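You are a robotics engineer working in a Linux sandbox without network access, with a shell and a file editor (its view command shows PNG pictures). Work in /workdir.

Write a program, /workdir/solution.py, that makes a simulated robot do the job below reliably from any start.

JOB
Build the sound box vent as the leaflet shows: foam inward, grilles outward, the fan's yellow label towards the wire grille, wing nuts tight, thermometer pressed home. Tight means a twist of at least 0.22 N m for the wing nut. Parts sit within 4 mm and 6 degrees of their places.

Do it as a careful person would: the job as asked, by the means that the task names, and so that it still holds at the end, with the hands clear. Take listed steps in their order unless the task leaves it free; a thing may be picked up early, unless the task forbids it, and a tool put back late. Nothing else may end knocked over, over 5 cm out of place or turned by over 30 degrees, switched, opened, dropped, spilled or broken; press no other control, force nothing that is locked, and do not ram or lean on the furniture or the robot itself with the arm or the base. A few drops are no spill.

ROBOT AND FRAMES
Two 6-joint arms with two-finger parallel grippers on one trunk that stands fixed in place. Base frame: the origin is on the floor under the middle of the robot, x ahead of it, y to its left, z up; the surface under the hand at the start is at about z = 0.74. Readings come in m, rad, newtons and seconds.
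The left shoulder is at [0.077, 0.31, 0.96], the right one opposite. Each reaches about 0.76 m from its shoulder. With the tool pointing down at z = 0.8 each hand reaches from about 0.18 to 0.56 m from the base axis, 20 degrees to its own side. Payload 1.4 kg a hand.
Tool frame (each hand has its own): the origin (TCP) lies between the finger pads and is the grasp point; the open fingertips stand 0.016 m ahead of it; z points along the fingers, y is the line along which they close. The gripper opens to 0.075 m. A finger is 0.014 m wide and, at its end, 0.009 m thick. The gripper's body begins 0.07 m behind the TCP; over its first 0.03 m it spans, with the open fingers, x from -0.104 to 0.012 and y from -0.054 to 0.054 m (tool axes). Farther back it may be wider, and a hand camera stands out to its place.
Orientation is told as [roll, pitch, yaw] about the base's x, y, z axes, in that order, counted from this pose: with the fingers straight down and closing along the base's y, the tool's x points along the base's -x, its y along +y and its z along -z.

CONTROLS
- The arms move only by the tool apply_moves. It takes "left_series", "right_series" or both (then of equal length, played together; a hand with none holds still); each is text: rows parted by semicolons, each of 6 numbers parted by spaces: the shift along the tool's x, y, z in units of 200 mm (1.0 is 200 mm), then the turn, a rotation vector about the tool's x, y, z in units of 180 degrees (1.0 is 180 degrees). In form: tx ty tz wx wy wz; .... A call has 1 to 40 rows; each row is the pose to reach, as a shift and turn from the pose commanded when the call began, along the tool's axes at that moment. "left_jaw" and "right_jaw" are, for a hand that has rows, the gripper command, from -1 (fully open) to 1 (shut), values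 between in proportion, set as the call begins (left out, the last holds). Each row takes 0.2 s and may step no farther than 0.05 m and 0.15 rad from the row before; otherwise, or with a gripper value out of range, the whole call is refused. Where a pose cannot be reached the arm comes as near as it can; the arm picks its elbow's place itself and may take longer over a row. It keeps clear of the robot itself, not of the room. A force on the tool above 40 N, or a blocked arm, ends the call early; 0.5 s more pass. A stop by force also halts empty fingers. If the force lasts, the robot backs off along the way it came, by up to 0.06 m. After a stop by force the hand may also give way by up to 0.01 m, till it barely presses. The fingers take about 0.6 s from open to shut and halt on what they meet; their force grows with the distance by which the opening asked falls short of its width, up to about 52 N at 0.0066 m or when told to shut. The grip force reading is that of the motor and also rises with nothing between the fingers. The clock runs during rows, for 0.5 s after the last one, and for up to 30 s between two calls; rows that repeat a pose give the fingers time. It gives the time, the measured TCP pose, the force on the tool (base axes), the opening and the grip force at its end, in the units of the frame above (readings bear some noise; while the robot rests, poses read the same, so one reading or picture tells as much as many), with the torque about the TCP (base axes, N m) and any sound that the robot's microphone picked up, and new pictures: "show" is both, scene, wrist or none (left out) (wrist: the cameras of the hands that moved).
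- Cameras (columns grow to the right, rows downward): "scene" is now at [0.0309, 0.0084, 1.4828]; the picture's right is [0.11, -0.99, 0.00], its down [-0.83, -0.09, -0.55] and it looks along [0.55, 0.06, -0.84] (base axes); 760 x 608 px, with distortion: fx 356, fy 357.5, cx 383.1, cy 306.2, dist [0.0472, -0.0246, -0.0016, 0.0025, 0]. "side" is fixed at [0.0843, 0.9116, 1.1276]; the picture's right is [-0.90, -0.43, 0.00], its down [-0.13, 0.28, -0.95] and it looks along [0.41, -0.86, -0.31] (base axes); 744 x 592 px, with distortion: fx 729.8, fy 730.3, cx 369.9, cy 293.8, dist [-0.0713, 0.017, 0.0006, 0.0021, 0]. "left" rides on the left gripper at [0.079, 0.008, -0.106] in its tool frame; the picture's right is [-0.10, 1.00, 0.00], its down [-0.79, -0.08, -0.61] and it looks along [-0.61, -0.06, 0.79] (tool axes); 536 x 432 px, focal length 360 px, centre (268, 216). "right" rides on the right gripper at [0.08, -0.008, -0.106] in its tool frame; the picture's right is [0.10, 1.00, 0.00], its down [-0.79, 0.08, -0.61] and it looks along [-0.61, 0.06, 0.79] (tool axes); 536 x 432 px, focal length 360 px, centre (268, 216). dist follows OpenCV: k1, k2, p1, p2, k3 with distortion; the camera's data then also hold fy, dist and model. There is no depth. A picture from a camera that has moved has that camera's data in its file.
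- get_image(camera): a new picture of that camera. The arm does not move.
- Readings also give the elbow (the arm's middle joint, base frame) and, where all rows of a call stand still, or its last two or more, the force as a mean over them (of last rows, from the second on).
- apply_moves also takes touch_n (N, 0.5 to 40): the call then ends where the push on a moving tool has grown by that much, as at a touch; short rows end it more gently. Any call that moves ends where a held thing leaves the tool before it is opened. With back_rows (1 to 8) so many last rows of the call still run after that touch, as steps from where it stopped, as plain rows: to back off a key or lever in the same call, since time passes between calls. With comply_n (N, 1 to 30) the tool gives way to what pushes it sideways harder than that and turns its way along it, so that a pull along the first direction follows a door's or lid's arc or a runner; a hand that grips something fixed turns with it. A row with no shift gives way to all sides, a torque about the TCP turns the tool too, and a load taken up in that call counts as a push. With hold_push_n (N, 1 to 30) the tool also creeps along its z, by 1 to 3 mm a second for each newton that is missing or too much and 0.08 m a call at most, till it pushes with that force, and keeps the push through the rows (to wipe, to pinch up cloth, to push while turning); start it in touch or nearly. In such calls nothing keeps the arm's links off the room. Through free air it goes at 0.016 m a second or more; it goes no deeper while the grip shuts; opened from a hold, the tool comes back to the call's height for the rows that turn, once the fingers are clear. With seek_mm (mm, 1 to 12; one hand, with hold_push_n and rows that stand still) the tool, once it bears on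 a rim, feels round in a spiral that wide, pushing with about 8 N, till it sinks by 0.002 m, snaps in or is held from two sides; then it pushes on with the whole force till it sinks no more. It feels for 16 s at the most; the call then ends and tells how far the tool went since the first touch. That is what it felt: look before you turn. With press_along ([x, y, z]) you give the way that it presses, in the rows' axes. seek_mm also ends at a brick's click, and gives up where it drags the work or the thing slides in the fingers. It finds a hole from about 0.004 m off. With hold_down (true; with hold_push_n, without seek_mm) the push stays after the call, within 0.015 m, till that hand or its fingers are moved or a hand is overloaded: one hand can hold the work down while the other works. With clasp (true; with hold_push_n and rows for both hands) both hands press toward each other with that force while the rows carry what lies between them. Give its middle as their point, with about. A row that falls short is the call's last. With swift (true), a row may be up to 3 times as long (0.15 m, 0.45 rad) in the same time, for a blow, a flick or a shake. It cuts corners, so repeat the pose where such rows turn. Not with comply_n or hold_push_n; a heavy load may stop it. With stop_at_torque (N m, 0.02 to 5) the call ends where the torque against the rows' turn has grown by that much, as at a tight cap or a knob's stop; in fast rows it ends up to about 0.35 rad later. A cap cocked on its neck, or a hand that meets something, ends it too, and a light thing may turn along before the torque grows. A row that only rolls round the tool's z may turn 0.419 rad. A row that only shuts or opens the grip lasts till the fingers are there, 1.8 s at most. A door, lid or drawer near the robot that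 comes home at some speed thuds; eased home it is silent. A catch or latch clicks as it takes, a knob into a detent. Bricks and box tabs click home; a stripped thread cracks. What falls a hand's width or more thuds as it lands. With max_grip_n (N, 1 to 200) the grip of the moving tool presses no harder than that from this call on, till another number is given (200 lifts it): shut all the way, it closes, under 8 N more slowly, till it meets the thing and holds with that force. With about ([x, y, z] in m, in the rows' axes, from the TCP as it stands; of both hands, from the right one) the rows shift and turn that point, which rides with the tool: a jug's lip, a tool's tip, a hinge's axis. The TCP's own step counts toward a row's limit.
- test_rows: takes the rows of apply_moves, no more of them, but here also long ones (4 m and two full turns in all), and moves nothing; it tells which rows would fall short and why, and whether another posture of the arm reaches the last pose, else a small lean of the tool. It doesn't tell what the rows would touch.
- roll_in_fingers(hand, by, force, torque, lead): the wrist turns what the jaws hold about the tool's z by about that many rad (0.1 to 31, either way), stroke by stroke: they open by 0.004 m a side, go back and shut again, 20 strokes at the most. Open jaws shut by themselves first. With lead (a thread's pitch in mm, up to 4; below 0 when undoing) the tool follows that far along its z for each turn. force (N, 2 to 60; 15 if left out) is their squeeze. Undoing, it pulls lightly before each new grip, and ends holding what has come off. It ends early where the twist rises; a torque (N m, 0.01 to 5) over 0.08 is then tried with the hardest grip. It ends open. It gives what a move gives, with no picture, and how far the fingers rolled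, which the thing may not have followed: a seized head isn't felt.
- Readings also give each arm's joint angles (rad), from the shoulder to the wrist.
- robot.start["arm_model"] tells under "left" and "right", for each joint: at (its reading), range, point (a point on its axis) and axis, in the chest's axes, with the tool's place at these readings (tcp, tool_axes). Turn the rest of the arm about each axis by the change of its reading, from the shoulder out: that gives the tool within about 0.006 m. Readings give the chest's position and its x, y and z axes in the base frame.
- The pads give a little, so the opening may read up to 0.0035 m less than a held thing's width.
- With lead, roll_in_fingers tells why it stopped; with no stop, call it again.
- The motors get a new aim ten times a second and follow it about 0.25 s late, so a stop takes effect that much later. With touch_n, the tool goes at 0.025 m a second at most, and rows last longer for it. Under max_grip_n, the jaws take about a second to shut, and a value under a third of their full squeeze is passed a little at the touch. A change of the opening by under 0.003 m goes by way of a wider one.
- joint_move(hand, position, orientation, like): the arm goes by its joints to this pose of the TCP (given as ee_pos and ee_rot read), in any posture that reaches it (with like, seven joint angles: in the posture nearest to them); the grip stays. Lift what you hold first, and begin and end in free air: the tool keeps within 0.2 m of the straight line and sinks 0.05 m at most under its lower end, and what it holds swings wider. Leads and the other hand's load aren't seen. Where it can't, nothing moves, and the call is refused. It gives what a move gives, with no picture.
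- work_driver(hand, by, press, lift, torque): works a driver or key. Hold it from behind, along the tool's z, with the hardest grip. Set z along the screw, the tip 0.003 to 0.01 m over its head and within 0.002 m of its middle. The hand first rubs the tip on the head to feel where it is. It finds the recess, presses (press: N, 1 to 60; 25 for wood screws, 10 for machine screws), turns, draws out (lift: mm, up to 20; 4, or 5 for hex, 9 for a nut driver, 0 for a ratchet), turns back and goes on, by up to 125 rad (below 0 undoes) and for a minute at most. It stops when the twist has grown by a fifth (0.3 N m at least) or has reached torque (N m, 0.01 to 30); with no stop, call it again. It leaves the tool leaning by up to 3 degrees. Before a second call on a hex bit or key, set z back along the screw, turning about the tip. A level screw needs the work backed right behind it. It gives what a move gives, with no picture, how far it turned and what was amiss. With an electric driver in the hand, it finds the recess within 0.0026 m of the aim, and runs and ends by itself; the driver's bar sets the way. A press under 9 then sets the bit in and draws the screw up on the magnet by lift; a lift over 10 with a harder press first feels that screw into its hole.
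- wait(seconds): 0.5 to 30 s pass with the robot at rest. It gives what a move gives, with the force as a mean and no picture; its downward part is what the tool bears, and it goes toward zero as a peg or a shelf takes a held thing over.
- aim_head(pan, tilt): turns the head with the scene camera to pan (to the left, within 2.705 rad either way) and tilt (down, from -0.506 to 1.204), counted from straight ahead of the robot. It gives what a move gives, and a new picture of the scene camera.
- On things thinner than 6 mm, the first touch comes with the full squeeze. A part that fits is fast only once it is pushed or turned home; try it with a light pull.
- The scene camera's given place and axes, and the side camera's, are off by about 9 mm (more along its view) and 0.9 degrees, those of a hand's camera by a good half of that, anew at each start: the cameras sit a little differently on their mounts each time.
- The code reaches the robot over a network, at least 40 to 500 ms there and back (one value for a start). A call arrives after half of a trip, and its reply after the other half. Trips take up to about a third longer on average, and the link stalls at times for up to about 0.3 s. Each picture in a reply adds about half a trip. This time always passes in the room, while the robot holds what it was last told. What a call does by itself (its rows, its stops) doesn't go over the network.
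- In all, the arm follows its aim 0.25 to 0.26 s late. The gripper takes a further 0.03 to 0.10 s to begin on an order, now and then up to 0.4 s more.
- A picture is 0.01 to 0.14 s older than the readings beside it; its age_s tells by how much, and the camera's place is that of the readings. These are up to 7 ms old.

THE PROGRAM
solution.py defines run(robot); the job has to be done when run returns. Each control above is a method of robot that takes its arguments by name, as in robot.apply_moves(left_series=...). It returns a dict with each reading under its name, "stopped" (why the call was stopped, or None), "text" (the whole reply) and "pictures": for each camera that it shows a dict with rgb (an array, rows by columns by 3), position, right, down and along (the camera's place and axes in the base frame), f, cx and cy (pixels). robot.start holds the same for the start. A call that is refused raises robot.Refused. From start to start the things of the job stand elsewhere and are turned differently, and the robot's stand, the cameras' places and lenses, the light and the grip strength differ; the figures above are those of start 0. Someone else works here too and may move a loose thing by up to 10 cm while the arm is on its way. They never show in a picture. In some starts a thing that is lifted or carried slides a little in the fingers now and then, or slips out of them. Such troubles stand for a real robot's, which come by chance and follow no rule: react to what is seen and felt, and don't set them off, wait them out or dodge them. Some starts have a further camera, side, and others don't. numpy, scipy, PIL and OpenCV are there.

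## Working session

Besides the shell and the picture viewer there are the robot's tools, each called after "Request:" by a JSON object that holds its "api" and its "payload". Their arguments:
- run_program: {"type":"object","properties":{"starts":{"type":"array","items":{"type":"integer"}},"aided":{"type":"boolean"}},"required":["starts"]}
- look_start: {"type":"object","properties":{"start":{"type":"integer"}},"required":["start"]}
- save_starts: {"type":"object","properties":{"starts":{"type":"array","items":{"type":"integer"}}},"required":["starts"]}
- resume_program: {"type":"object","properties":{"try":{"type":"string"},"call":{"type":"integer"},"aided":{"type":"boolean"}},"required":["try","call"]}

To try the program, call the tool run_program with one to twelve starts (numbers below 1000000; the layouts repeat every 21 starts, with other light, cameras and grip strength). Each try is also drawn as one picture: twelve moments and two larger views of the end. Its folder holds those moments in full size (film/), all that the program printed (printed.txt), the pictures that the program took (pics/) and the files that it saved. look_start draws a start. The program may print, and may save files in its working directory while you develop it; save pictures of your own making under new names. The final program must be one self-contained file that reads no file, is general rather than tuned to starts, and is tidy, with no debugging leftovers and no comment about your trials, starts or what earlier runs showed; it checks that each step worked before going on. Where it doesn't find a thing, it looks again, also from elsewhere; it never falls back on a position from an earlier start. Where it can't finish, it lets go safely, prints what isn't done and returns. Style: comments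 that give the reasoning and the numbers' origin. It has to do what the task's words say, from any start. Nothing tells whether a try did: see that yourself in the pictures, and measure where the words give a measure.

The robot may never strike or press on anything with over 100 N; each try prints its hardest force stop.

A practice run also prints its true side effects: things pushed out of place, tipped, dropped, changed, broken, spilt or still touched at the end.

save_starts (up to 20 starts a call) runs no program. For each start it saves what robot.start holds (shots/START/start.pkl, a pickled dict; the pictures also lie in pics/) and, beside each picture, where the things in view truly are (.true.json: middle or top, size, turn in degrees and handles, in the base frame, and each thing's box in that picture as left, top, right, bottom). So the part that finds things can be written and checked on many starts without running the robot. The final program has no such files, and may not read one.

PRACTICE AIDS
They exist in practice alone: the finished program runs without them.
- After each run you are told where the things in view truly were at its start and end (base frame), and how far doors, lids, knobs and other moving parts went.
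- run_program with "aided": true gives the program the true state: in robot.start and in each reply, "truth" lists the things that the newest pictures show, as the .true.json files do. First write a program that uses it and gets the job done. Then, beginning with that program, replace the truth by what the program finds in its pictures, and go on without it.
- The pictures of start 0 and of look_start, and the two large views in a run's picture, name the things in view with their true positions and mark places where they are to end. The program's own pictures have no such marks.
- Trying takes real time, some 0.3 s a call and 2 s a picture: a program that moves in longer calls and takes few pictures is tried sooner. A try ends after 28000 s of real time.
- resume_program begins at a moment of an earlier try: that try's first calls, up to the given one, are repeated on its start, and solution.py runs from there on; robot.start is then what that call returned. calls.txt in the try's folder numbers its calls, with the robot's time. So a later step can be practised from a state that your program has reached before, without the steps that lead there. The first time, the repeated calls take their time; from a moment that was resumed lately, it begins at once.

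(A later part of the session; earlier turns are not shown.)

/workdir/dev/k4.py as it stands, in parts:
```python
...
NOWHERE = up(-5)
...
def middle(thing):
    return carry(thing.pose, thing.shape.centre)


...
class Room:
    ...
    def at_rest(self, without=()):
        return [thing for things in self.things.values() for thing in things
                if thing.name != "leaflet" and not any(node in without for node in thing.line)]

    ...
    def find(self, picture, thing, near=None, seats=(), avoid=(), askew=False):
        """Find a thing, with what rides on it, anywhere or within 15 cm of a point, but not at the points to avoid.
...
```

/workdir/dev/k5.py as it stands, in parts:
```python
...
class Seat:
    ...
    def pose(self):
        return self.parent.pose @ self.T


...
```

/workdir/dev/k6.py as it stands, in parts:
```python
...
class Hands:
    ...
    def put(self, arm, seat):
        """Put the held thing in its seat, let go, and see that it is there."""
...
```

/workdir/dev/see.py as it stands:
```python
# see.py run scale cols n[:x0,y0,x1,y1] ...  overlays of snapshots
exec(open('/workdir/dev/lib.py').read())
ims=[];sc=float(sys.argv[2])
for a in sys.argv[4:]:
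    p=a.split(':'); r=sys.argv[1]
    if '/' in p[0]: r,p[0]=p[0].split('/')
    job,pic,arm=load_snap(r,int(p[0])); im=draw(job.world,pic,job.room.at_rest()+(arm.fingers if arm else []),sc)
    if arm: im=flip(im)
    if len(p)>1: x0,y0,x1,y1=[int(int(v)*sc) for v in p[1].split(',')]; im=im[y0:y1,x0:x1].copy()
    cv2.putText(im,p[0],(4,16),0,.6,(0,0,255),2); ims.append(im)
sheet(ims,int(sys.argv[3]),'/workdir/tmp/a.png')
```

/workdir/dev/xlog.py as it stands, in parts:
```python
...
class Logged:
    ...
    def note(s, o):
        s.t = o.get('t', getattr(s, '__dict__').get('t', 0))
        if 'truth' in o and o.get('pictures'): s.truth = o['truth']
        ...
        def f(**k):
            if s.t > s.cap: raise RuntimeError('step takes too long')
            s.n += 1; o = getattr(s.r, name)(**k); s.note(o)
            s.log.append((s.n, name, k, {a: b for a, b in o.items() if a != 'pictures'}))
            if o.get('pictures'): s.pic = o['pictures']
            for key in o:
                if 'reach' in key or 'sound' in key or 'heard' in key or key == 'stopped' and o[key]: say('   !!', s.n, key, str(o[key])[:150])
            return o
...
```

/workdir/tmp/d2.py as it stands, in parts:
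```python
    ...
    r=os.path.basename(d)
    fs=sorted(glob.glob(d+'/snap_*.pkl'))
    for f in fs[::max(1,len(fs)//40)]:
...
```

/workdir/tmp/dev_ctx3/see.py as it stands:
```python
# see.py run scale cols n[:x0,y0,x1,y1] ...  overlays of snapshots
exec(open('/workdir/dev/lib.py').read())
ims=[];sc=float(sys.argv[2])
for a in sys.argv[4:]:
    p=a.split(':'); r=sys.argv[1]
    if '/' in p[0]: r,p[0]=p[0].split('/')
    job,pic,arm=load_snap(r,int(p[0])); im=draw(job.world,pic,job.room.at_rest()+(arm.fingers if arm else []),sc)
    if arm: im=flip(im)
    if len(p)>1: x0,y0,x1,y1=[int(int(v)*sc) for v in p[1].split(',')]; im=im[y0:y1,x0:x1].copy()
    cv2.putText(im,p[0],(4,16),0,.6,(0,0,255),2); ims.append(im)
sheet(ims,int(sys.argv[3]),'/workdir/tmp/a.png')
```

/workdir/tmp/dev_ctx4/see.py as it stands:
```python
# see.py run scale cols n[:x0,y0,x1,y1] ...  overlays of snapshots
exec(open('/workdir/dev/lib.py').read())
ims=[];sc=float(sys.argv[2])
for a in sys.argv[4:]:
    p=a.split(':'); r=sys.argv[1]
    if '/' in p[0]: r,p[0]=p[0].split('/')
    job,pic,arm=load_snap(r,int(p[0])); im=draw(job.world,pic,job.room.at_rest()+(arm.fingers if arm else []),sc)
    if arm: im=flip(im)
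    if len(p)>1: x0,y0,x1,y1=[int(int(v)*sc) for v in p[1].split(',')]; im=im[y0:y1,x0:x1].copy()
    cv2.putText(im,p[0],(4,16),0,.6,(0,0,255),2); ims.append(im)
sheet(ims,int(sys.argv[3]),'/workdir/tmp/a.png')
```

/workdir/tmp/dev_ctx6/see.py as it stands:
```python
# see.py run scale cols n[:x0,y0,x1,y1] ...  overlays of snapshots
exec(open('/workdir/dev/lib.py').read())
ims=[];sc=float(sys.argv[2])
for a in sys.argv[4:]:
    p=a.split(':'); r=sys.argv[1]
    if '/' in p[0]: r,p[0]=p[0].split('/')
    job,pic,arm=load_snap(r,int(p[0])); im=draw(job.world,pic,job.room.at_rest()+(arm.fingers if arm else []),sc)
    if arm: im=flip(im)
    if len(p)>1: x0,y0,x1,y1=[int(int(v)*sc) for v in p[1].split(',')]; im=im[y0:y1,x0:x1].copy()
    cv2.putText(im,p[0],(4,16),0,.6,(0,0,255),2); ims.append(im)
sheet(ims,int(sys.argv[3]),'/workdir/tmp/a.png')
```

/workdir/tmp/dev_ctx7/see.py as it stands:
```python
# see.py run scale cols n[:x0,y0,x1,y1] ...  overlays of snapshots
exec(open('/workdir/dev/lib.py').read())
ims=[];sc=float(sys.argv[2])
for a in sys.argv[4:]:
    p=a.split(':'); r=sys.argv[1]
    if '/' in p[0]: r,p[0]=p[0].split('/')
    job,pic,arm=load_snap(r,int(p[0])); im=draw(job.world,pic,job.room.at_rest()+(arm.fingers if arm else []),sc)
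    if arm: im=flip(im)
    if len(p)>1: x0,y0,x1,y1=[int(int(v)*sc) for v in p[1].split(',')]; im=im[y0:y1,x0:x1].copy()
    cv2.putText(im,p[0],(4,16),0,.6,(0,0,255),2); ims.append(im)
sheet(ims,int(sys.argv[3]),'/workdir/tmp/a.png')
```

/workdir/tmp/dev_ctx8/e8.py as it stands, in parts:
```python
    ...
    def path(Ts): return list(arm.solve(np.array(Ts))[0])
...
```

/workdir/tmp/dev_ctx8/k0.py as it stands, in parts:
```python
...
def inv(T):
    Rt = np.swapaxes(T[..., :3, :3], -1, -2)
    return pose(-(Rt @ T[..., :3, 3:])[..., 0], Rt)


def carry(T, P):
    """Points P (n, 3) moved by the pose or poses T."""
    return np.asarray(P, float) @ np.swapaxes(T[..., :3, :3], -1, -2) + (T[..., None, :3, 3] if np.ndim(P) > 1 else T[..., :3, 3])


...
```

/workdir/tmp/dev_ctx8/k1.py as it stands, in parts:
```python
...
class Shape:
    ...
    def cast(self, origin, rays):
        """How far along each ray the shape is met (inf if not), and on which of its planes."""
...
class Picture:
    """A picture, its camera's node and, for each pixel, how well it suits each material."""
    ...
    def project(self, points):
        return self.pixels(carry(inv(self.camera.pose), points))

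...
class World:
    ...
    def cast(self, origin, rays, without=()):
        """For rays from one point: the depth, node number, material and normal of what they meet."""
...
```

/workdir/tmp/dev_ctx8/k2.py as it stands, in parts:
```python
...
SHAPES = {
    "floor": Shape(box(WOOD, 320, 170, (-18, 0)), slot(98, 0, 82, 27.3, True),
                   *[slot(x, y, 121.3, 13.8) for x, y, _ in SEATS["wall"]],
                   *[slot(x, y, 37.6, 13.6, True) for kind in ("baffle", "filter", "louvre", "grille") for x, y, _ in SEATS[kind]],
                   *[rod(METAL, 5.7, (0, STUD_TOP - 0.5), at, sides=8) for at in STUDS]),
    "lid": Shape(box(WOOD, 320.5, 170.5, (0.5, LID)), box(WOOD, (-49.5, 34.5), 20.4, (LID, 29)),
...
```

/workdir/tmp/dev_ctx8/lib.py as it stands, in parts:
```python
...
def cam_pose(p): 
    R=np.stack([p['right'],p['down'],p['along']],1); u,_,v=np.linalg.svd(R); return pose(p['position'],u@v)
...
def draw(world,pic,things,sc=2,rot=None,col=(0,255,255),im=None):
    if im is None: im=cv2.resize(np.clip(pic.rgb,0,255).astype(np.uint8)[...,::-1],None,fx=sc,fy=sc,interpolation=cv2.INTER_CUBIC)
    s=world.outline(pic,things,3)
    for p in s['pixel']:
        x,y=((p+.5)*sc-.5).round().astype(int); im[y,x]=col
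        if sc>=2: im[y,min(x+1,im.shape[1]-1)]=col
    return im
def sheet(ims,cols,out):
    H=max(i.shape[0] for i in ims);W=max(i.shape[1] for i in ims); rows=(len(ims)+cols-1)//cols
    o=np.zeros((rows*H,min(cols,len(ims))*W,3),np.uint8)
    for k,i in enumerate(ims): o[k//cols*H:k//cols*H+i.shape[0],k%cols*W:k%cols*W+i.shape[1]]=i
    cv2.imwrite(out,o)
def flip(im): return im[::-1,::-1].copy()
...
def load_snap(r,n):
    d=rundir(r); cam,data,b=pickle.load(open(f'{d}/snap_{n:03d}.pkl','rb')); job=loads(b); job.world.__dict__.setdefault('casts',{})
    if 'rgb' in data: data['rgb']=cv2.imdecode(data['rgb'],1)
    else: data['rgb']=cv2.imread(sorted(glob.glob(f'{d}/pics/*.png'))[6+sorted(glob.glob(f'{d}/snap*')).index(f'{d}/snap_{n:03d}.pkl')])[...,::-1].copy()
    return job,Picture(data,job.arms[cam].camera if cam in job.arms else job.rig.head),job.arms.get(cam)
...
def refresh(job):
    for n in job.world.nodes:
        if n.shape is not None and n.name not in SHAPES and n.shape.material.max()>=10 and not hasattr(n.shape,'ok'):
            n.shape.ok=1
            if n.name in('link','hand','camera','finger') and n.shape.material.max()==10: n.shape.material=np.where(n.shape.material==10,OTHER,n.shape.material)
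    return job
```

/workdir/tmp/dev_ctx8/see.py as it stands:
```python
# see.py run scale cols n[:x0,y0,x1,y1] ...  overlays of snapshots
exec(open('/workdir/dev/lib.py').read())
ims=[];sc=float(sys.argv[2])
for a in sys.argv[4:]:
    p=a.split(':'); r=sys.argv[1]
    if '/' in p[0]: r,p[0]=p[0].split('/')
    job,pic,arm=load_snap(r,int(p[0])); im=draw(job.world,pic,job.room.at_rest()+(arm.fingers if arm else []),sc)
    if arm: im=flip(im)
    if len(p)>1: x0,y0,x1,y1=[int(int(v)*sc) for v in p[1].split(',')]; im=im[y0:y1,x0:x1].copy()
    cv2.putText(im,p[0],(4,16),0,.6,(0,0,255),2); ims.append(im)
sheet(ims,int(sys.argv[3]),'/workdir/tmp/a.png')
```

```bash
cd /workdir; export OMP_NUM_THREADS=1 OPENBLAS_NUM_THREADS=1; awk '/== step 17/{f=1} f' runs/026_start156/out.txt | grep -v "glance\|@\|confirm\|  aim\|down" | cut -c1-130 | awk 'NR<9 || NR>22'; ls runs/026_start156 | grep snap | tr '\n' ' ' | sed 's/snap_//g; s/.pkl//g'; python dev/see.py 026_start156 1 2 4 278 280 322
```

```text
== step 17 (0) call 346 cpu 268.42 t 914.10
  plan nut ((right [-0.1 0.0 18.1] [0.1 0.0 -1.0] floor283,53,134)) 4.02 2 0
   width 0.0135 0.014 grip off [-0.9 0.7 -0.1] [-0.1 -0.1 0.1]
   twist 0 180.00 176.39 964.00 [-1.1 -2.2 -0.0] [0.0 1.6 0.6] [14.0 -27.0 9.0] 13.50
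   twist 0 0 2.15 967.20 [2.6 1.9 1.5] [1.7 3.2 0.2] [0.0 -6.0 -2.0] 55.90
   twist 1 180.00 176.43 971.00 [0.9 -3.3 2.3] [0.4 1.9 -0.2] [26.0 -19.0 3.0] 13.40
   twist 1 0 4.22 974.30 [2.1 2.1 2.6] [1.9 3.0 -0.5] [0.0 -5.0 0.0] 55.80
   twist 2 180.00 176.45 978.00 [0.9 -3.7 3.2] [1.9 2.3 -0.3] [23.0 -11.0 4.0] 13.60
   twist 9 0 4.32 1030.10 [2.7 2.9 2.0] [1.7 4.2 0.0] [2.0 -4.0 -3.0] 55.90
   twist 10 180.00 176.32 1034.00 [1.4 -4.3 2.9] [1.9 2.9 0.6] [-1.0 1.0 6.0] 19.80
   wings 1.37 (0.55 895.21 1634.70) (1.37 -0.26 -0.84) [-0.5 0.6 0.9] [0.7 0.4 37.5]
   truth nut [283.0 50.0 870.0] -8.00 0 belief off [-0.8 3.9 -0.5]
   truth lid [365.0 -82.0 858.0] -86.00 0 belief off [-0.2 3.6 -0.7]
== step 24 (0) call 395 cpu 275.77 t 1037.60
   width 0.0133 0.014 grip off [0.1 0.6 -0.1] [-0.1 0.1 -0.1]
   twist 10 144.52 143.61 1051.70 [-1.6 -0.4 -1.0] [1.2 -0.3 5.6] [15.0 7.0 6.0] 13.30
   !! 404 stopped stopped in row 17 (right hand): the torque grew by the amount asked; the commanded pose is now the measured one
   twist 10 180.00 170.31 1056.50 [-1.7 0.1 -1.3] [0.1 0.7 0.2] [-23.0 15.0 -8.0] 13.30
   twist 10 172.31 170.73 1057.40 [-0.7 -0.6 -0.9] [0.2 -0.1 2.4] [-11.0 2.0 9.0] 13.30
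   twist 10 174.31 172.61 1058.30 [-0.8 -0.5 -1.7] [0.6 1.2 -1.7] [12.0 -21.0 8.0] 13.30
   twist 10 176.31 174.62 1059.30 [-0.8 -0.2 -1.6] [0.5 2.6 0.7] [9.0 -13.0 7.0] 13.30
   twist 10 178.31 176.36 1060.10 [-1.4 0.3 -1.4] [0.3 1.8 -1.1] [13.0 -18.0 6.0] 13.30
   twist 10 180.00 178.27 1061.00 [0.4 -0.4 -1.8] [1.8 4.1 1.1] [-17.0 4.0 5.0] 13.30
   twist 10 0 3.00 1064.50 [-0.0 2.9 -0.2] [2.5 2.4 -0.3] [3.0 -5.0 -1.0] 56.00
   twist 11 2.00 -0.42 1066.40 [0.9 -0.8 -1.9] [2.8 2.8 0.7] [-7.0 1.0 5.0] 19.50
   twist 11 4.00 2.12 1067.20 [0.1 0.2 -1.3] [0.2 1.6 3.3] [-7.0 4.0 5.0] 19.50
   twist 11 6.00 4.48 1068.10 [1.2 -0.1 -1.1] [1.8 -0.2 2.8] [-7.0 5.0 7.0] 19.50
   twist 11 66.00 63.85 1075.80 [0.6 -0.9 -1.0] [-1.3 -2.0 0.4] [-2.0 11.0 11.0] 19.50
   twist 11 126.00 123.73 1083.50 [0.5 -1.2 -0.6] [2.7 2.4 -1.1] [14.0 9.0 14.0] 19.50
   twist 11 180.00 177.71 1090.60 [0.6 -1.5 -0.5] [0.6 2.9 0.0] [12.0 -7.0 10.0] 19.50
   twist 11 0 3.00 1093.70 [0.9 2.4 0.7] [2.5 2.6 1.0] [-1.0 -5.0 -1.0] 55.60
   twist 12 60.00 57.50 1106.20 [3.1 0.1 -0.3] [-1.1 -4.9 -0.2] [-2.0 19.0 12.0] 19.70
   twist 12 120.00 117.36 1113.90 [2.6 -1.0 -0.0] [2.7 3.0 0.6] [17.0 10.0 15.0] 19.70
   twist 12 180.00 176.97 1121.60 [3.7 -2.1 0.3] [1.6 2.2 -0.3] [30.0 -9.0 21.0] 19.70
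   twist 12 0 1.03 1124.80 [0.1 2.3 -0.4] [1.2 3.1 -0.4] [-1.0 0.0 -1.0] 55.70
   twist 13 2.00 0.35 1126.70 [0.9 1.3 -1.3] [0.8 0.6 4.0] [-3.0 0.0 5.0] 19.70
   twist 13 4.00 2.38 1127.50 [1.0 1.2 -1.3] [0.6 0.1 3.1] [0.0 1.0 11.0] 19.70
   twist 13 6.00 4.27 1128.40 [0.8 1.1 -1.3] [-0.4 -3.7 0.4] [-2.0 -1.0 11.0] 19.70
   twist 13 8.00 6.18 1129.30 [1.2 0.8 -1.5] [-1.3 -2.9 0.0] [1.0 5.0 10.0] 19.70
   twist 13 10.00 7.90 1130.20 [0.9 1.0 -1.4] [-0.9 -5.0 0.9] [1.0 4.0 15.0] 19.70
   twist 13 12.00 10.10 1131.00 [1.2 0.8 -1.4] [-0.7 -3.0 0.0] [5.0 5.0 14.0] 19.70
   twist 13 14.00 12.00 1131.90 [1.0 0.8 -1.4] [-1.9 -3.9 0.0] [3.0 0.0 15.0] 19.70
   twist 13 16.00 13.93 1132.80 [0.6 1.0 -1.2] [-1.5 -3.3 0.2] [7.0 0.0 10.0] 19.70
   twist 13 76.00 73.31 1140.50 [1.1 -0.4 -0.8] [-0.9 -3.1 0.4] [-1.0 4.0 11.0] 19.70
   twist 13 136.00 132.13 1148.20 [1.3 -1.4 -0.4] [3.5 2.6 -0.8] [19.0 11.0 39.0] 19.70
   twist 13 138.00 133.51 1149.10 [1.5 -1.5 -0.4] [2.7 2.1 0.4] [27.0 7.0 51.0] 19.70
   tight 13 138.00 0.51
   wings 1.91 (0.73 822.12 1588.43) (1.91 -0.19 -0.72) [-0.1 -0.4 0.8] [0.2 0.0 41.9]
   truth nut [281.0 49.0 869.0] -141.00 0 belief off [-1.8 2.7 -0.9]
   truth lid [365.0 -84.0 860.0] -86.00 2 belief off [-1.7 4.3 -2.7]
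== end call 438 t 1164.00
006 008 011 013 016 029 032 034 042 053 055 057 059 068 078 080 082 090 092 094 103 117 129 132 140 145 154 157 165 175 178 187 192 201 204 210 223 238 246 248 250 252 260 263 275 278 280 283 285 290 292 295 297 302 304 307 309 314 316 320 326 328 336 346 348 355 365 395 397 436 Traceback (most recent call last):
  File "/workdir/dev/see.py", line 7, in <module>
    job,pic,arm=load_snap(r,int(p[0])); im=draw(job.world,pic,job.room.at_rest()+(arm.fingers if arm else []),sc)
                ~~~~~~~~~^^^^^^^^^^^^^
  File "<string>", line 67, in load_snap
FileNotFoundError: [Errno 2] No such file or directory: '/workdir/runs/026_start156/snap_004.pkl'
```

```bash
cd /workdir; export OMP_NUM_THREADS=1 OPENBLAS_NUM_THREADS=1; python dev/see.py 026_start156 1 2 278 280 320 013; grep -n "def hunt" -A42 dev/k1.py; grep -n "def likeness" -A32 dev/k1.py; grep -n "def backdrop" -A16 dev/k1.py
```

```text
479:def hunt(world, picture, thing, poses, sigma, keep=3, prior=lambda T: np.zeros(len(T)), twins=()):
480-    """Find a thing among many guessed poses: rank them by colour, then by edges too; improve the best by
481-    trial; match the best of those exactly, and last the poses that look nearly the same (twins: groups of
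482-    turns in its own axes). The belief is updated with the best match, whose merit is returned."""
483-    shape, maps = thing.shape, backdrop(world, picture, thing, poses)
484-    gain, size, _ = likeness(picture, shape, poses, maps, 4)
485-    fullest = max(size[gain.argmax()], 30)
486-    blur = sigma[0] * picture.f[0] / np.linalg.norm(poses[gain.argmax(), :3, 3] - picture.camera.pose[:3, 3])
487-    poses = poses[np.argsort(-gain - prior(poses) * fullest)[:5000]]
488-
489-    def worth(T, scale):
490-        gain, size, _ = likeness(picture, shape, T, maps, 2)
491-        return gain + 4 * size * edginess(picture, shape, T, maps, int(np.clip(scale * blur, 1, 9)) | 1)
492-
493-    poses = poses[distinct(shape, poses, worth(poses, 1) + prior(poses) * fullest, 8 * keep)]
494-    for scale in (1, 0.7, 0.4, 0.25):
495-        steps = world.random.normal(size=(len(poses), 30, 6)) * sigma * np.linspace(0, scale, 30)[:, None]
496-        middles = pose(carry(poses, shape.centre))[:, None]
497-        near = middles @ nudge(steps.reshape(-1, 6)).reshape(-1, 30, 4, 4) @ inv(middles) @ poses[:, None]
498-        rank = worth(near.reshape(-1, 4, 4), scale).reshape(-1, 30)
499-        poses = near[range(len(poses)), rank.argmax(1)]
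500-    start, results = world.save(), []
501-
502-    def match(T):
503-        thing.put(None, T, 0.7 * sigma, level=True)
504-        share = fit(world, picture, [thing], tries=12)
505-        colour, seen, _ = likeness(picture, shape, thing.pose[None], maps)
506-        merit = (colour[0] + 4 * (share - 0.25) * seen[0]) / (seen[0] + 0.3 * fullest)
507-        results.append((merit + prior(thing.pose[None])[0], merit, thing.pose, world.save(), (share, colour[0], seen[0])))
508-        world.restore(start)
509-
510-    for k in distinct(shape, poses, rank.max(1) + prior(poses) * fullest, keep):
511-        match(poses[k])
512-    for turns in twins:
513-        for T in max(results, key=lambda result: result[0])[2] @ turns:
514-            match(T)
515-    best = max(results, key=lambda result: result[0])
516-    world.restore(best[3])
517-    world.note = best[4], [round(r[0], 2) for r in results]  # DEV
518-    return best[1]
430:def likeness(picture, shape, poses, maps, thin=1):
431-    """For each pose: how much better the picture is explained with the shape there (summed over its
432-    pixels), how many pixels of it should show, and the share of them that suit their material."""
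433-    points, normals, material, area = (v[::thin] for v in shape.spots)
434-    points, normals = points.astype(np.float32), normals.astype(np.float32)
435-    result = []
436-    for first in range(0, len(poses), 2000):
437-        T = (inv(picture.camera.pose) @ poses[first:first + 2000]).astype(np.float32)
438-        X = carry(T, points)
439-        facing = -(carry(inv(T), np.zeros(3)) @ -normals.T + (points * normals).sum(1))
440-        which, spot = np.nonzero((facing > 0) & (X[..., 2] > 0.03))
441-        X, facing = X[which, spot], facing[which, spot]
442-        pixel = picture.pixels(X)
443-        x, y = np.clip(np.rint(pixel), 0, picture.size - 1).astype(int).T
444-        size = thin * area[spot] * facing * picture.f[0] ** 2 / X[:, 2] ** 3
445-        size *= picture.inside(pixel, 0) & (X[:, 2] < maps[0, y, x] + 0.006)
446-        suit = picture.suits[y, x, material[spot]]
447-        gain = np.where(np.isin(material[spot], (OTHER, HOLE)), 0, np.log(0.1 + suit) - maps[1, y, x])
448-        result.append([np.bincount(which, v * size, len(T)) for v in (gain, 1, suit)])
449-    gain, size, suited = np.hstack(result)
450-    return gain, size, suited / np.maximum(size, 1)
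451-
452-
453-def edginess(picture, shape, poses, maps, reach):
454-    """For each pose: how well the picture shows edges within reach (pixels) of the shape's own."""
455-    points, ways, one, two = shape.seams
456-    T = inv(picture.camera.pose) @ poses
457-    a, b = (carry(inv(T), np.zeros(3)) @ normals.T > (points * normals).sum(1) for normals in (one, two))
458-    which, spot = np.nonzero((a != b) | (a & ((one * two).sum(1) < 0.6)))
459-    X = carry(T, points)[which, spot]
460-    pixel = picture.pixels(X)
461-    along = picture.pixels(X + 1e-3 * (T[which, :3, :3] @ ways[spot, :, None])[..., 0]) - pixel
462-    x, y = np.clip(np.rint(pixel), 0, picture.size - 1).astype(int).T
411:def backdrop(world, picture, thing, poses):
412-    """Depth, and the log-likelihood of each pixel without the thing, where it may show at these poses."""
413-    middle = carry(inv(picture.camera.pose), carry(poses, thing.shape.centre))
414-    reach = thing.shape.radius * picture.f[0] / np.maximum(middle[:, 2:], 0.08) * 1.5
415-    low = np.clip((picture.pixels(middle) - reach).min(0), 0, picture.size - 4).astype(int)
416-    high = np.clip((picture.pixels(middle) + reach).max(0), low + 3, picture.size).astype(int)
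417-    step = int(max(1, math.sqrt(np.prod(high - low) / 15000)))
418-    grid = np.stack(np.meshgrid(*(np.arange(a, b, step) + (step - 1) / 2 for a, b in zip(low, high))), -1)
419-    hidden = [node for node in world.nodes if thing in node.line]
420-    depth, _, material, _ = world.cast(picture.camera.pose[:3, 3], picture.rays(grid.reshape(-1, 2)), hidden)
421-    depth, material = (np.kron(v.reshape(grid.shape[:2]), np.ones((step, step), int))[:high[1] - low[1], :high[0] - low[0]]
422-                       for v in (depth, material))
423-    window = np.s_[low[1]:high[1], low[0]:high[0]]
424-    maps = np.zeros((2,) + picture.rgb.shape[:2], np.float32)
425-    suit = np.take_along_axis(picture.suits[window], material[..., None], 2)[..., 0]
426-    maps[0][window], maps[1][window] = depth, np.log(0.1 + np.where(material == OTHER, picture.unknown[window], suit))
427-    return maps
```

View /workdir/tmp/a.png

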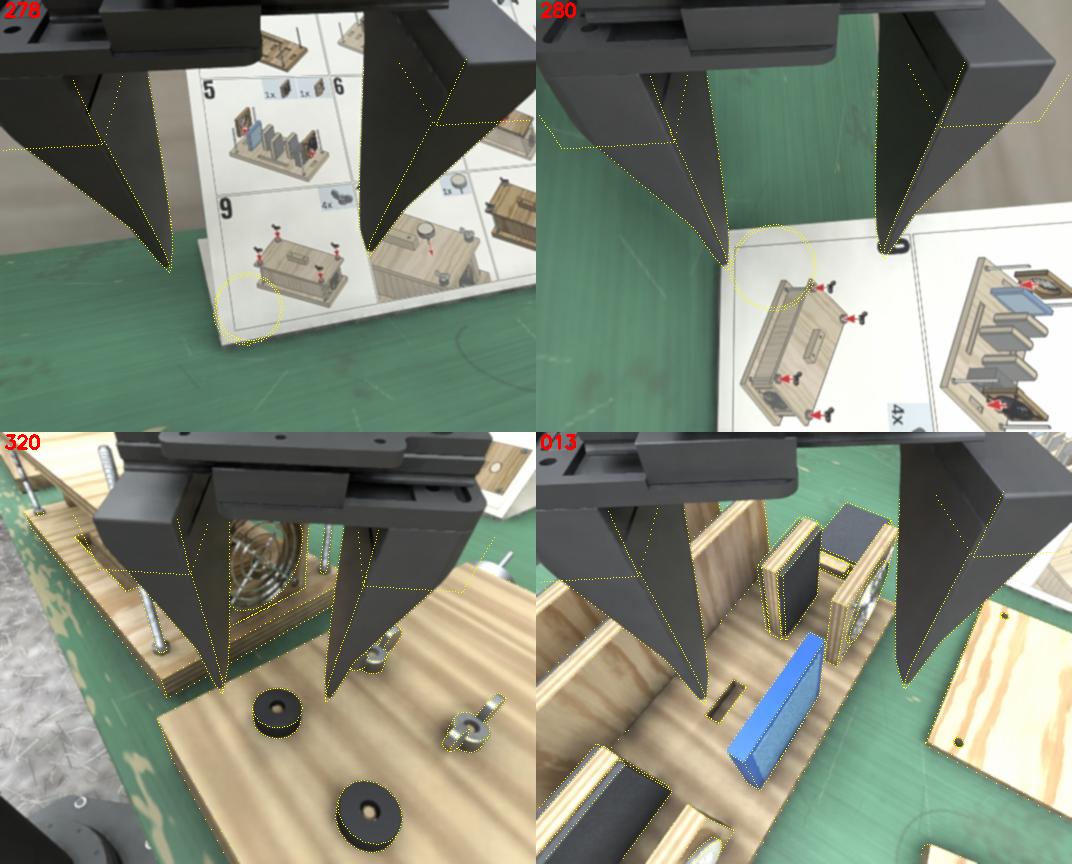

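```bash
cd /workdir; export OMP_NUM_THREADS=1 OPENBLAS_NUM_THREADS=1; grep -h "find leaflet" runs/02[2-6]*/out.txt | cut -c1-150; ls runs/019_start63 | tr '\n' ' '; echo; grep -h "find therm" runs/019*/out.txt | cut -c1-140 | head -40
cat > tmp/v1.py <<'E'
exec(open('/workdir/dev/lib.py').read())
job,pic,arm=load_snap('026_start156',6); print([p for p in sorted(os.listdir('/workdir/runs/026_start156/pics'))[:14]])
ims=[]
for r in('026_start156','026_start159'):
    job,pic,arm=load_snap(r,6); f=[p for p in sorted(glob.glob(f'/workdir/runs/{r}/pics/*scene.png'))][-1 if r[-1]=='9' else 2]
    d=json.load(open(f[:-4]+'.json')); d['rgb']=cv2.imread(f)[...,::-1].copy(); pic=Picture(d,job.rig.head)
    ims.append(draw(job.world,pic,job.room.at_rest()+job.room.things['leaflet'],1,col=(255,0,255))[60:460])
sheet(ims,2,'/workdir/tmp/a.png')
E
python tmp/v1.py
```

```text
   find leaflet False 0.70 (0.45 -248.82 17415.09) (0.70 -0.95 -0.54 -0.48 0.28 -0.60) 6336 [827.5 124.8 875.2] [0.4 0.0 0.9] 1.43
   find leaflet False 2.43 (0.87 14350.85 21207.63) (2.43 1.10 1.10 0.90 0.60 0.52) 6096 [805.9 -74.7 875.2] [0.4 -0.0 0.9] -2.12
   find leaflet False 2.35 (0.82 15347.31 20499.66) (2.35 1.06 0.91 0.46 0.69 -0.01) 6336 [814.5 149.3 875.2] [0.4 0.0 0.9] 3.53
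   find leaflet False 2.58 (0.89 14477.73 19683.61) (2.58 1.17 0.98 0.95 0.59 0.39) 5232 [800.7 -61.7 875.0] [0.4 -0.0 0.9] -1.60
   find leaflet False 1.64 (0.65 5656.85 18868.75) (1.64 0.36 0.16 0.35 0.32 0.13) 6144 [888.6 -54.6 875.2] [0.4 -0.0 0.9] -1.46
   find leaflet False 2.48 (0.84 13436.57 16476.65) (2.48 0.92 1.09 0.86 0.37 0.70) 7056 [917.5 -43.8 875.3] [0.4 -0.0 0.9] -1.56
   find leaflet False 1.56 (0.56 15033.40 19927.21) (1.56 1.11 0.48 0.70 0.36 0.35) 7872 [771.1 -71.8 875.0] [0.4 -0.0 0.9] -3.12
   find leaflet False 2.33 (0.81 17692.23 21356.76) (2.33 1.04 0.98 0.55 0.23 0.08) 9408 [917.6 -3.0 875.0] [0.4 0.0 0.9] 1.05
calls.txt film.png log.pkl out.txt printed.txt snap_006.pkl snap_008.pkl snap_010.pkl snap_012.pkl snap_014.pkl solution.py state_000.pkl state_004.pkl state_014.pkl 
   find thermometer False 3.27 (0.73 583.64 248.25) (3.27 2.85 3.05 2.92 0.66 3.24 3.02 1.17 2.89 0.73) 70104 [400.2 -417.9 760.5] [0.0 0.4 
   find thermometer False 3.01 (0.64 12291.36 5712.14) (1.82 3.01 1.75 1.71 1.63) 15360 [399.4 -406.8 789.6] [-0.6 -0.0 0.8] -89.27
   find thermometer False 1.57 (0.31 6886.02 3791.98) (1.51 0.74 1.53 1.57 0.78) 10536 [391.5 -394.5 759.9] [-0.3 -0.2 0.9] -60.51
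   find thermometer False 1.81 (0.42 5552.08 3150.48) (1.70 1.14 1.02 1.81 1.44) 8496 [400.2 -414.3 761.7] [-0.2 -0.2 1.0] -52.52
   find thermometer False 1.13 (0.28 5658.04 4075.96) (1.03 1.13 0.80 0.98 0.99) 8016 [396.6 -404.7 798.1] [-0.0 -0.0 -1.0] -152.06
   find thermometer False 0.93 (0.27 284.24 241.56) (0.63 0.35 0.44 0.93 0.41 0.72 0.23 0.38 0.25 0.73) 65784 [328.6 -434.6 753.3] [-0.8 -0.
   find thermometer False 0.36 (0.13 4598.07 4712.47) (0.28 0.30 0.36 0.05 0.20) 5160 [306.2 -437.9 756.5] [-0.2 0.6 0.8] -167.42
   find thermometer False 0.41 (0.20 1422.79 1126.59) (0.04 -0.07 -0.11 0.41 0.28) 3000 [447.7 -413.7 757.2] [0.8 0.5 -0.1] 121.68
   find thermometer False 0.83 (0.18 4916.60 3445.39) (0.53 0.61 0.50 0.83 0.69) 7248 [430.9 -426.9 754.6] [0.6 0.7 0.4] 137.18
   find thermometer False 1.18 (0.27 3792.22 2313.75) (0.44 0.72 1.03 1.18 0.73) 7200 [441.3 -420.7 752.3] [0.2 0.8 0.6] 166.24
   find thermometer False 2.58 (0.56 555.11 254.40) (2.34 0.88 2.58 2.48 1.09 2.43 2.16 2.33 0.85 2.18) 115152 [512.9 -574.2 752.7] [-0.8 0.
   find thermometer False 0.76 (0.29 2607.06 3222.59) (-0.17 -0.22 0.76 -0.20 -0.20) 3720 [506.0 -586.0 754.3] [-0.2 0.9 0.4] -164.95
   find thermometer False 1.27 (0.42 3350.67 3692.96) (0.80 1.27 0.89 0.21 0.31) 9384 [513.1 -578.1 758.3] [-0.8 0.1 0.6] -101.29
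   find thermometer False 1.93 (0.42 9425.70 4964.14) (1.12 1.32 0.33 1.64 1.93) 8880 [501.9 -556.7 759.8] [0.2 -0.2 1.0] 76.51
   find thermometer False 0.54 (0.16 3093.90 2677.64) (0.24 0.54 0.33 0.50 0.04) 6480 [527.3 -577.4 761.6] [0.1 -0.0 -1.0] 31.68
   find thermometer False 1.36 (0.28 420.45 253.53) (1.30 1.24 1.07 1.15 1.10 1.14 1.08 1.06 1.17 1.36) 142080 [371.9 -579.9 760.3] [0.2 0.3
   find thermometer False 1.43 (0.27 5891.36 3224.77) (1.30 1.34 1.37 1.43 1.38) 2040 [392.4 -594.8 760.2] [0.1 -0.2 1.0] 3.39
   find thermometer False -0.67 (0.18 -106.70 204.75) (-1.14 -0.80 -1.00 -1.16 -0.67) 1560 [515.5 -553.8 760.6] [-0.3 0.1 0.9] -105.44
   find thermometer False 1.04 (0.21 11707.10 7744.35) (0.94 1.04 0.94 0.94 0.85) 6360 [435.0 -578.0 761.4] [0.3 0.2 0.9] 132.74
   find thermometer False 0.40 (0.08831 6522.89 5332.28) (0.12 0.40 0.27 0.40 0.13) 3480 [391.3 -590.5 760.7] [0.1 0.0 -1.0] 35.33
   find thermometer False 1.13 (0.35 177.47 144.54) (1.09 1.13 0.57 0.12 0.74 0.25 0.57 0.36 0.03 0.41) 49392 [499.5 -583.2 752.2] [0.7 -0.3
   find thermometer False 1.71 (0.36 4306.66 2475.25) (1.71 0.73 0.08 -0.09 -0.20) 3000 [498.5 -577.5 757.4] [0.8 -0.6 -0.1] 56.48
   find thermometer False 1.85 (0.53 3218.75 2352.64) (1.85 0.27 0.47 0.43 0.84) 6960 [500.2 -575.3 757.0] [0.9 -0.5 -0.1] 60.77
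   find thermometer False 0.63 (0.24 2316.72 2757.55) (0.63 0.56 0.11 -0.26 0.19) 1680 [508.4 -589.1 757.0] [0.6 -0.1 0.8] 78.11
   find thermometer False 0.95 (0.23 4792.92 3717.13) (0.95 0.80 0.50 0.66 0.83) 3840 [504.4 -579.8 760.2] [-0.2 -0.4 0.9] -39.53
   find thermometer False 1.03 (0.29 136.19 108.64) (0.96 0.77 0.45 0.63 0.96 0.64 0.59 0.92 0.30 0.95) 132696 [723.9 -112.9 768.7] [-0.2 0.
   find thermometer False 0.63 (0.30 888.63 744.43) (0.14 -0.27 0.63 0.35 0.18) 24240 [744.8 -259.5 757.7] [-0.6 -0.1 0.8] -69.70
   find thermometer False 2.89 (0.64 446.28 197.09) (2.71 2.60 2.55 2.50 2.64 2.54 2.45 2.89 2.44 2.75) 48552 [353.3 -307.9 752.5] [-0.8 0.3
   find thermometer False 1.34 (0.25 7397.91 4151.48) (1.21 1.24 1.29 1.34 1.33) 9648 [339.7 -296.8 757.0] [0.0 -0.6 0.8] -6.20
   find thermometer False 2.04 (0.50 6142.70 3469.97) (1.14 0.95 1.02 2.04 1.26) 10440 [351.3 -309.3 754.9] [-0.8 0.0 0.5] -91.12
   find thermometer False 1.42 (0.29 6239.66 3313.90) (1.19 1.01 1.42 1.16 1.19) 12504 [343.3 -311.0 760.9] [0.0 -0.2 -1.0] -33.06
   find thermometer False 2.26 (0.48 11873.93 5913.52) (2.26 2.20 1.48 1.92 1.57) 14448 [323.6 -307.1 760.2] [-0.4 0.2 0.9] -121.65
   find thermometer False 1.54 (0.35 477.15 293.42) (1.37 0.83 1.06 1.54 1.16 0.86 1.02 0.92 0.50 1.34) 76464 [398.0 -466.9 757.8] [-0.6 -0.
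   find thermometer False 0.30 (0.24 1021.13 2410.13) (-0.63 -0.14 0.30 -1.24 -0.69) 720 [427.3 -486.7 757.7] [-0.3 -1.0 -0.1] -14.74
   find thermometer False 1.03 (0.17 7400.45 4478.29) (0.96 0.73 1.03 0.68 0.83) 1920 [383.2 -443.8 752.1] [-0.6 -0.6 0.6] -48.48
   find thermometer False 0.72 (0.29 587.32 370.21) (-0.13 -0.43 0.03 0.45 0.72) 1560 [475.6 -322.2 794.4] [0.8 0.6 -0.0] 124.44
   find thermometer False 0 (0 0 0) (-0.38 -0.94 -0.94 0 -1.98) 2616 [597.0 -227.7 797.4] [0.3 0.1 0.9] 106.50
['000_left.json', '000_left.png', '000_right.json', '000_right.png', '000_scene.json', '000_scene.png', '000_side.json', '000_side.png', '003_scene.json', '003_scene.png', '004_scene.json', '004_scene.png', '007_right.json', '007_right.png']
```

View /workdir/tmp/a.png

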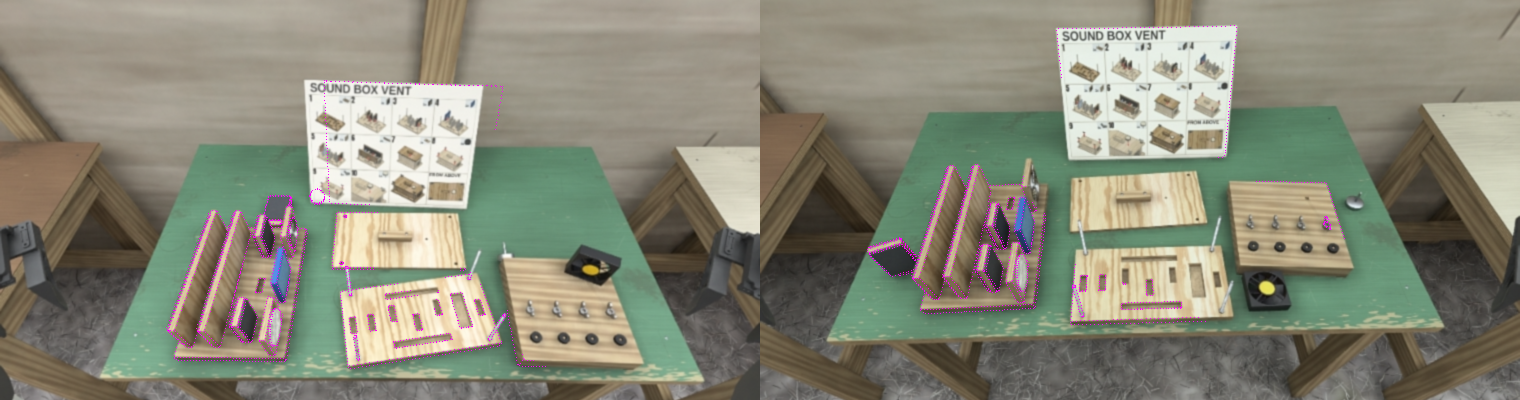

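```bash
cd /workdir; export OMP_NUM_THREADS=1 OPENBLAS_NUM_THREADS=1; sed -n 73,90p dev/lib.py | cut -c1-220; grep -n "class Picture" -B22 -A62 dev/k1.py | cut -d- -f2- | cut -c1-210; ls tmp/*.py | tr '\n' ' '; grep -l "019" tmp/*.py
```

```text
def refresh(job):
    for n in job.world.nodes:
        if n.shape is not None and n.name not in SHAPES and n.shape.material.max()>=10 and not hasattr(n.shape,'ok'):
            n.shape.ok=1
            if n.name in('link','hand','camera','finger') and n.shape.material.max()==10: n.shape.material=np.where(n.shape.material==10,OTHER,n.shape.material)
    return job

    def hang(self, parent, sigma):
        """Make the node ride with another parent, where it stands now."""
        self.put(parent, inv(parent.pose) @ self.pose if parent else self.pose, sigma)

    @property
    def pose(self):
        return (self.parent.pose if self.parent else np.eye(4)) @ self.read @ self.T

    @property
    def line(self):
        return [self] + (self.parent.line if self.parent else [])


# The logarithms of red and of blue over green on the table, as a mean over many cameras.
TABLE_RATIOS = np.array([-0.27, -0.2])


def soft(x):
    return 0.5 + 0.5 * np.tanh(x / 2)


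147:class Picture:
    """A picture, its camera's node and, for each pixel, how well it suits each material."""

    def __init__(self, data, camera):
        self.camera, self.rgb = camera, cv2.GaussianBlur(data["rgb"].astype(np.float32), (0, 0), 0.6)
        self.f = np.array([data["f"], data.get("fy", data["f"])])
        self.c = np.array([data["cx"], data["cy"]]) - 0.5
        self.dist = np.array(data.get("dist", np.zeros(5)))
        self.size = np.array(self.rgb.shape[1::-1])
        # Ratios of the colour channels tell the materials apart at any brightness; the limits lie midway between
        # the materials' mean ratios. The green table shows each camera's colour cast and each picture's exposure.
        logs = np.log(self.rgb + 8)
        bright, ratios = logs.mean(2), logs[..., ::2] - logs[..., 1:2]
        table = (ratios < [-0.14, -0.05]).all(2) & (bright > 4) & (self.rgb[..., 1] < 245)
        casts = camera.world.casts.setdefault(camera, [])
        if table.sum() > 4000:
            casts.append(np.median(ratios[table], 0) - TABLE_RATIOS)
        red, blue = np.moveaxis(ratios - np.median(casts or [[0, 0]], 0), 2, 0).astype(np.float32)
        exposure = np.percentile(np.append(bright[table], np.full(500, math.log(115))), 75)
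        suits = np.ones(red.shape + (OTHER + 1,), np.float32)
        suits[..., GREEN] = soft((-0.13 - red) / 0.025) * soft((0.02 - blue) / 0.03)
        suits[..., BLUE] = soft((-red - 0.12) / 0.03) * soft((blue - 0.15) / 0.03)
        suits[..., YELLOW] = soft((-blue - 0.75) / 0.07)
        # Wood pales as it nears glare; in the shade its light tints what is grey, so some tints suit both.
        glare = soft((self.rgb[..., 0] - 248) / 2)
        wood, suits[..., WOOD] = (soft((red - blue - limit + 0.1 * glare) / 0.028) * soft((red + 0.03) / 0.025) * (1 - suits[..., YELLOW])
                                  for limit in (np.interp(bright, np.log([70, 150]), [0.29, 0.2]), np.interp(bright, np.log([45, 70]), [0.26, 0.18])))
        grey = np.clip(1 - suits[..., [GREEN, BLUE, YELLOW]].sum(2) - wood, 0, 1)
        suits[..., WOOD] = np.maximum(suits[..., WOOD], 0.7 * glare * soft((red - blue - 0.02) / 0.01))
        suits[..., SLOT] = np.maximum(suits[..., WOOD], grey)
        suits[..., DARK] = np.maximum(grey * soft((exposure - 0.12 - bright) / 0.09), soft((math.log(42) - bright) / 0.09))
        suits[..., METAL] = grey * soft((bright - math.log(72)) / 0.12)
        suits[..., PAPER] = grey * soft((bright - math.log(150)) / 0.08)
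        suits[..., DIAL] = (1 - suits[..., GREEN]) * soft((bright - math.log(95)) / 0.1)
        suits[..., CHROME] = np.maximum(grey, 0.45 * suits[..., GREEN])
        # Beyond the table, and on the robot, most is grey.
        self.unknown = 0.45 + 0.5 * np.clip(grey - suits[..., PAPER], 0, 1)
        self.edge_maps = {}
        self.suits = suits

    def pixels(self, points):
        """Pixels of points given in the camera's axes."""
        p = points[..., :2] / np.maximum(points[..., 2:], 1e-3)
        if self.dist.any():
            k1, k2, p1, p2, k3 = self.dist
            x, y = p[..., 0], p[..., 1]
            r2 = np.minimum(x * x + y * y, 2.5)
            k = 1 + r2 * (k1 + r2 * (k2 + r2 * k3))
            p = np.stack([x * k + 2 * p1 * x * y + p2 * (r2 + 2 * x * x),
                          y * k + 2 * p2 * x * y + p1 * (r2 + 2 * y * y)], -1)
        return p * self.f + self.c

    def project(self, points):
        return self.pixels(carry(inv(self.camera.pose), points))

    def rays(self, pixels):
        """Directions (base frame) through pixels, scaled to a depth of one."""
        p = np.concatenate([(pixels - self.c) / self.f, np.ones(pixels.shape[:-1] + (1,))], -1)
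        for _ in range(4 * self.dist.any()):
            p[..., :2] += (pixels - self.pixels(p)) / self.f
        return p @ self.camera.pose[:3, :3].T

    def edges(self, reach):
tmp/an1.py tmp/b1.py tmp/b2.py tmp/b3.py tmp/c1.py tmp/c10.py tmp/c11.py tmp/c2.py tmp/c3.py tmp/c4.py tmp/c5.py tmp/c6.py tmp/c7.py tmp/c8.py tmp/c9.py tmp/col.py tmp/d1.py tmp/d10.py tmp/d11.py tmp/d2.py tmp/d3.py tmp/d4.py tmp/d5.py tmp/d6.py tmp/d7.py tmp/d8.py tmp/d9.py tmp/e1.py tmp/e2.py tmp/e3.py tmp/e4.py tmp/e5.py tmp/e6.py tmp/fr.py tmp/ins.py tmp/ins2.py tmp/l1.py tmp/l2.py tmp/l3.py tmp/lg.py tmp/m1.py tmp/m2.py tmp/m3.py tmp/m4.py tmp/montage.py tmp/p1.py tmp/p10.py tmp/p2.py tmp/p3.py tmp/p4.py tmp/p5.py tmp/p6.py tmp/p7.py tmp/p8.py tmp/p9.py tmp/r2.py tmp/reach.py tmp/rect.py tmp/s1.py tmp/sv.py tmp/t1.py tmp/t2.py tmp/th.py tmp/top.py tmp/tr.py tmp/v1.py tmp/w1.py tmp/w2.py tmp/x.py tmp/d10.py
tmp/d11.py
```

```bash
cd /workdir; export OMP_NUM_THREADS=1 OPENBLAS_NUM_THREADS=1; cat > tmp/tb.py <<'E'
# thermometer benchmark: python tb.py list | run part
exec(open('/workdir/dev/lib.py').read())
import time,re
def say(*a): pass
AT={0:(.395,-.407),1:(.432,-.422),2:(.507,-.578),3:(.55,-.283),4:(.556,-.427),5:(.65,-.27),6:(.69,-.19),7:(.5,-.578),8:(.75,-.28),9:(.54,-.30),10:(.69,-.19),11:(.64,-.13),12:(.65,-.56),13:(.35,-.305),16:(.65,-.23),18:(.385,-.565),19:(.74,-.10),20:(.39,-.4)}
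def prep(r,n):
    job,pic,arm=load_snap(r,n); refresh(job)
    for nd in job.world.nodes:
        if nd.name in SHAPES: nd.shape=SHAPES[nd.name]
    th=job.room.things['thermometer'][0]; th.put(None,NOWHERE,np.zeros(6)); return job,pic,arm,th
if sys.argv[1]=='list':
    out=[]
    for d in sorted(glob.glob('/workdir/runs/0[12]*')):
        r=os.path.basename(d); l=int(r.split('start')[1])%21
        if r<'018' or l not in AT: continue
        got=[]
        for f in sorted(glob.glob(d+'/snap_*.pkl')):
            n=int(f.split('_')[-1][:-4])
            try: cam,data,b=pickle.load(open(f,'rb'))
            except Exception: continue
            if cam=='scene': continue
            p=np.array([*AT[l],.755]); x=carry(inv(cam_pose(data)),p)
            if not(.05<x[2] and np.linalg.norm(x)<.4 and abs(x[0]/x[2])<.66 and abs(x[1]/x[2])<.52): continue
            try: job,pic,arm,th=prep(r,n)
            except Exception as e: continue
            eye=pic.camera.pose[:3,3]; P=p+np.array([[0,0,0],[.015,0,.005],[-.015,0,.005],[0,.015,.005],[0,-.015,.005]])
            if (job.world.cast(eye,P-eye)[0]>.97).mean()>.7 and all(np.linalg.norm(eye-e)>.05 for e in got) and len(got)<4: got.append(eye); out.append((r,n,l))
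    pickle.dump(out,open('/workdir/tmp/tb.pkl','wb')); print(len(out),out)
else:
    part=int(sys.argv[2]); res=[]
    for k,(r,n,l) in enumerate(pickle.load(open('/workdir/tmp/tb.pkl','rb'))):
        if k%2!=part: continue
        job,pic,arm,th=prep(r,n); p=np.array([*AT[l],.755]); t=time.time()
        m=job.room.find(pic,th,p+[.03,-.04,0]); note=job.world.note
        im=draw(job.world,pic,[th],2,col=(255,0,255)); c=((pic.project(middle(th) if np.linalg.norm(middle(th)-p)<.04 else p))*2).astype(int)
        im=np.pad(im,((200,200),(200,200),(0,0)))[c[1]+200-110:c[1]+200+110,c[0]+200-110:c[0]+200+110]; im=cv2.resize(flip(im),(150,150),interpolation=cv2.INTER_AREA)
        cv2.putText(im,'%d L%d %.1f %.2f'%(k,l,m,note[0][0]),(2,12),0,.42,(0,0,255),1)
        res.append((k,l,m,note[0][0],middle(th),th.pose[:3,2],time.time()-t,im))
    pickle.dump(res,open(f'/workdir/tmp/tb{part}.pkl','wb'))
E
cat > tmp/tbs.sh <<'E'
cd /workdir; export OMP_NUM_THREADS=1 OPENBLAS_NUM_THREADS=1
python tmp/tb.py run 0 & python tmp/tb.py run 1; wait
python - <<'F'
exec(open('/workdir/dev/lib.py').read())
R=sorted(sum([pickle.load(open(f'/workdir/tmp/tb{p}.pkl','rb')) for p in(0,1)],[]),key=lambda r:r[0])
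print('mean merit %.2f share %.2f time %.1f'%tuple(np.mean([[r[2],r[3],r[6]] for r in R],0)))
if len(sys.argv)>0:
  for r in sorted(R,key=lambda r:r[1]): print('%d L%d %.1f %.2f'%r[:4],(r[4]*1e3).round().astype(int),r[5].round(1),end=' | ')
sheet([r[-1] for r in sorted(R,key=lambda r:r[1])],9,'/workdir/tmp/a.png')
F
E
time python tmp/tb.py list | cut -c1-100; time sh tmp/tbs.sh
```

```text
27 [('019_start63', 6, 0), ('019_start63', 8, 0), ('019_start63', 10, 0), ('019_start63', 12, 0), ('
mean merit 1.60 share 0.46 time 3.3
0 L0 1.8 0.36 [ 394 -408  760] [-0.1 -0.   1. ] | 1 L0 2.5 0.49 [ 392 -406  768] [-0.1 -0.   1. ] | 2 L0 1.6 0.35 [ 393 -398  762] [-0.2 -0.1  1. ] | 3 L0 2.2 0.48 [ 396 -406  766] [-0.3 -0.   1. ] | 4 L1 0.1 0.07 [ 319 -425  761] [0.1 0.  1. ] | 5 L1 0.6 0.46 [ 423 -428  763] [ 0.7  0.7 -0.1] | 6 L1 1.9 0.43 [ 431 -422  761] [ 0.7  0.7 -0. ] | 7 L1 1.5 0.41 [ 432 -422  758] [ 0.7  0.7 -0. ] | 8 L2 1.4 0.48 [ 507 -585  759] [-0.2  1.  -0. ] | 9 L2 1.5 0.48 [ 514 -579  758] [-0.2  1.  -0. ] | 10 L2 2.6 0.59 [ 507 -584  761] [-0.2  1.  -0.1] | 11 L2 1.6 0.41 [ 508 -584  759] [-0.2  1.  -0. ] | 20 L3 2.2 0.46 [ 529 -288  766] [0.  0.1 1. ] | 21 L3 0.9 0.33 [ 528 -257  757] [ 0.4  0.9 -0.2] | 12 L7 1.5 0.59 [ 496 -575  760] [ 0.8 -0.6 -0. ] | 13 L7 2.0 0.55 [ 499 -577  761] [ 0.8 -0.5 -0. ] | 14 L7 1.6 0.56 [ 501 -574  757] [ 0.9 -0.5 -0. ] | 15 L7 0.8 0.41 [ 502 -582  762] [ 0.8 -0.5 -0. ] | 23 L7 0.5 0.47 [ 492 -599  760] [ 0.9 -0.4 -0.2] | 24 L7 1.0 0.60 [ 489 -599  761] [ 0.9 -0.5 -0.1] | 25 L7 -0.4 0.11 [ 425 -555  763] [ 0.9 -0.5 -0. ] | 26 L9 2.1 0.62 [ 535 -300  763] [-1.  -0.1 -0.2] | 16 L13 2.5 0.59 [ 352 -305  753] [-0.9  0.1  0.5] | 17 L13 2.6 0.63 [ 352 -306  752] [-0.9  0.1  0.5] | 18 L13 2.7 0.63 [ 353 -308  750] [-0.9  0.1  0.5] | 19 L13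 3.1 0.71 [ 350 -310  751] [-0.8  0.2  0.6] | 22 L13 1.1 0.11 [ 387 -304  798] [ 0.1 -0.1  1. ] | 
real	0m20.737s
user	0m12.334s
sys	0m1.511s

real	0m49.873s
user	1m30.683s
sys	0m1.570s
```

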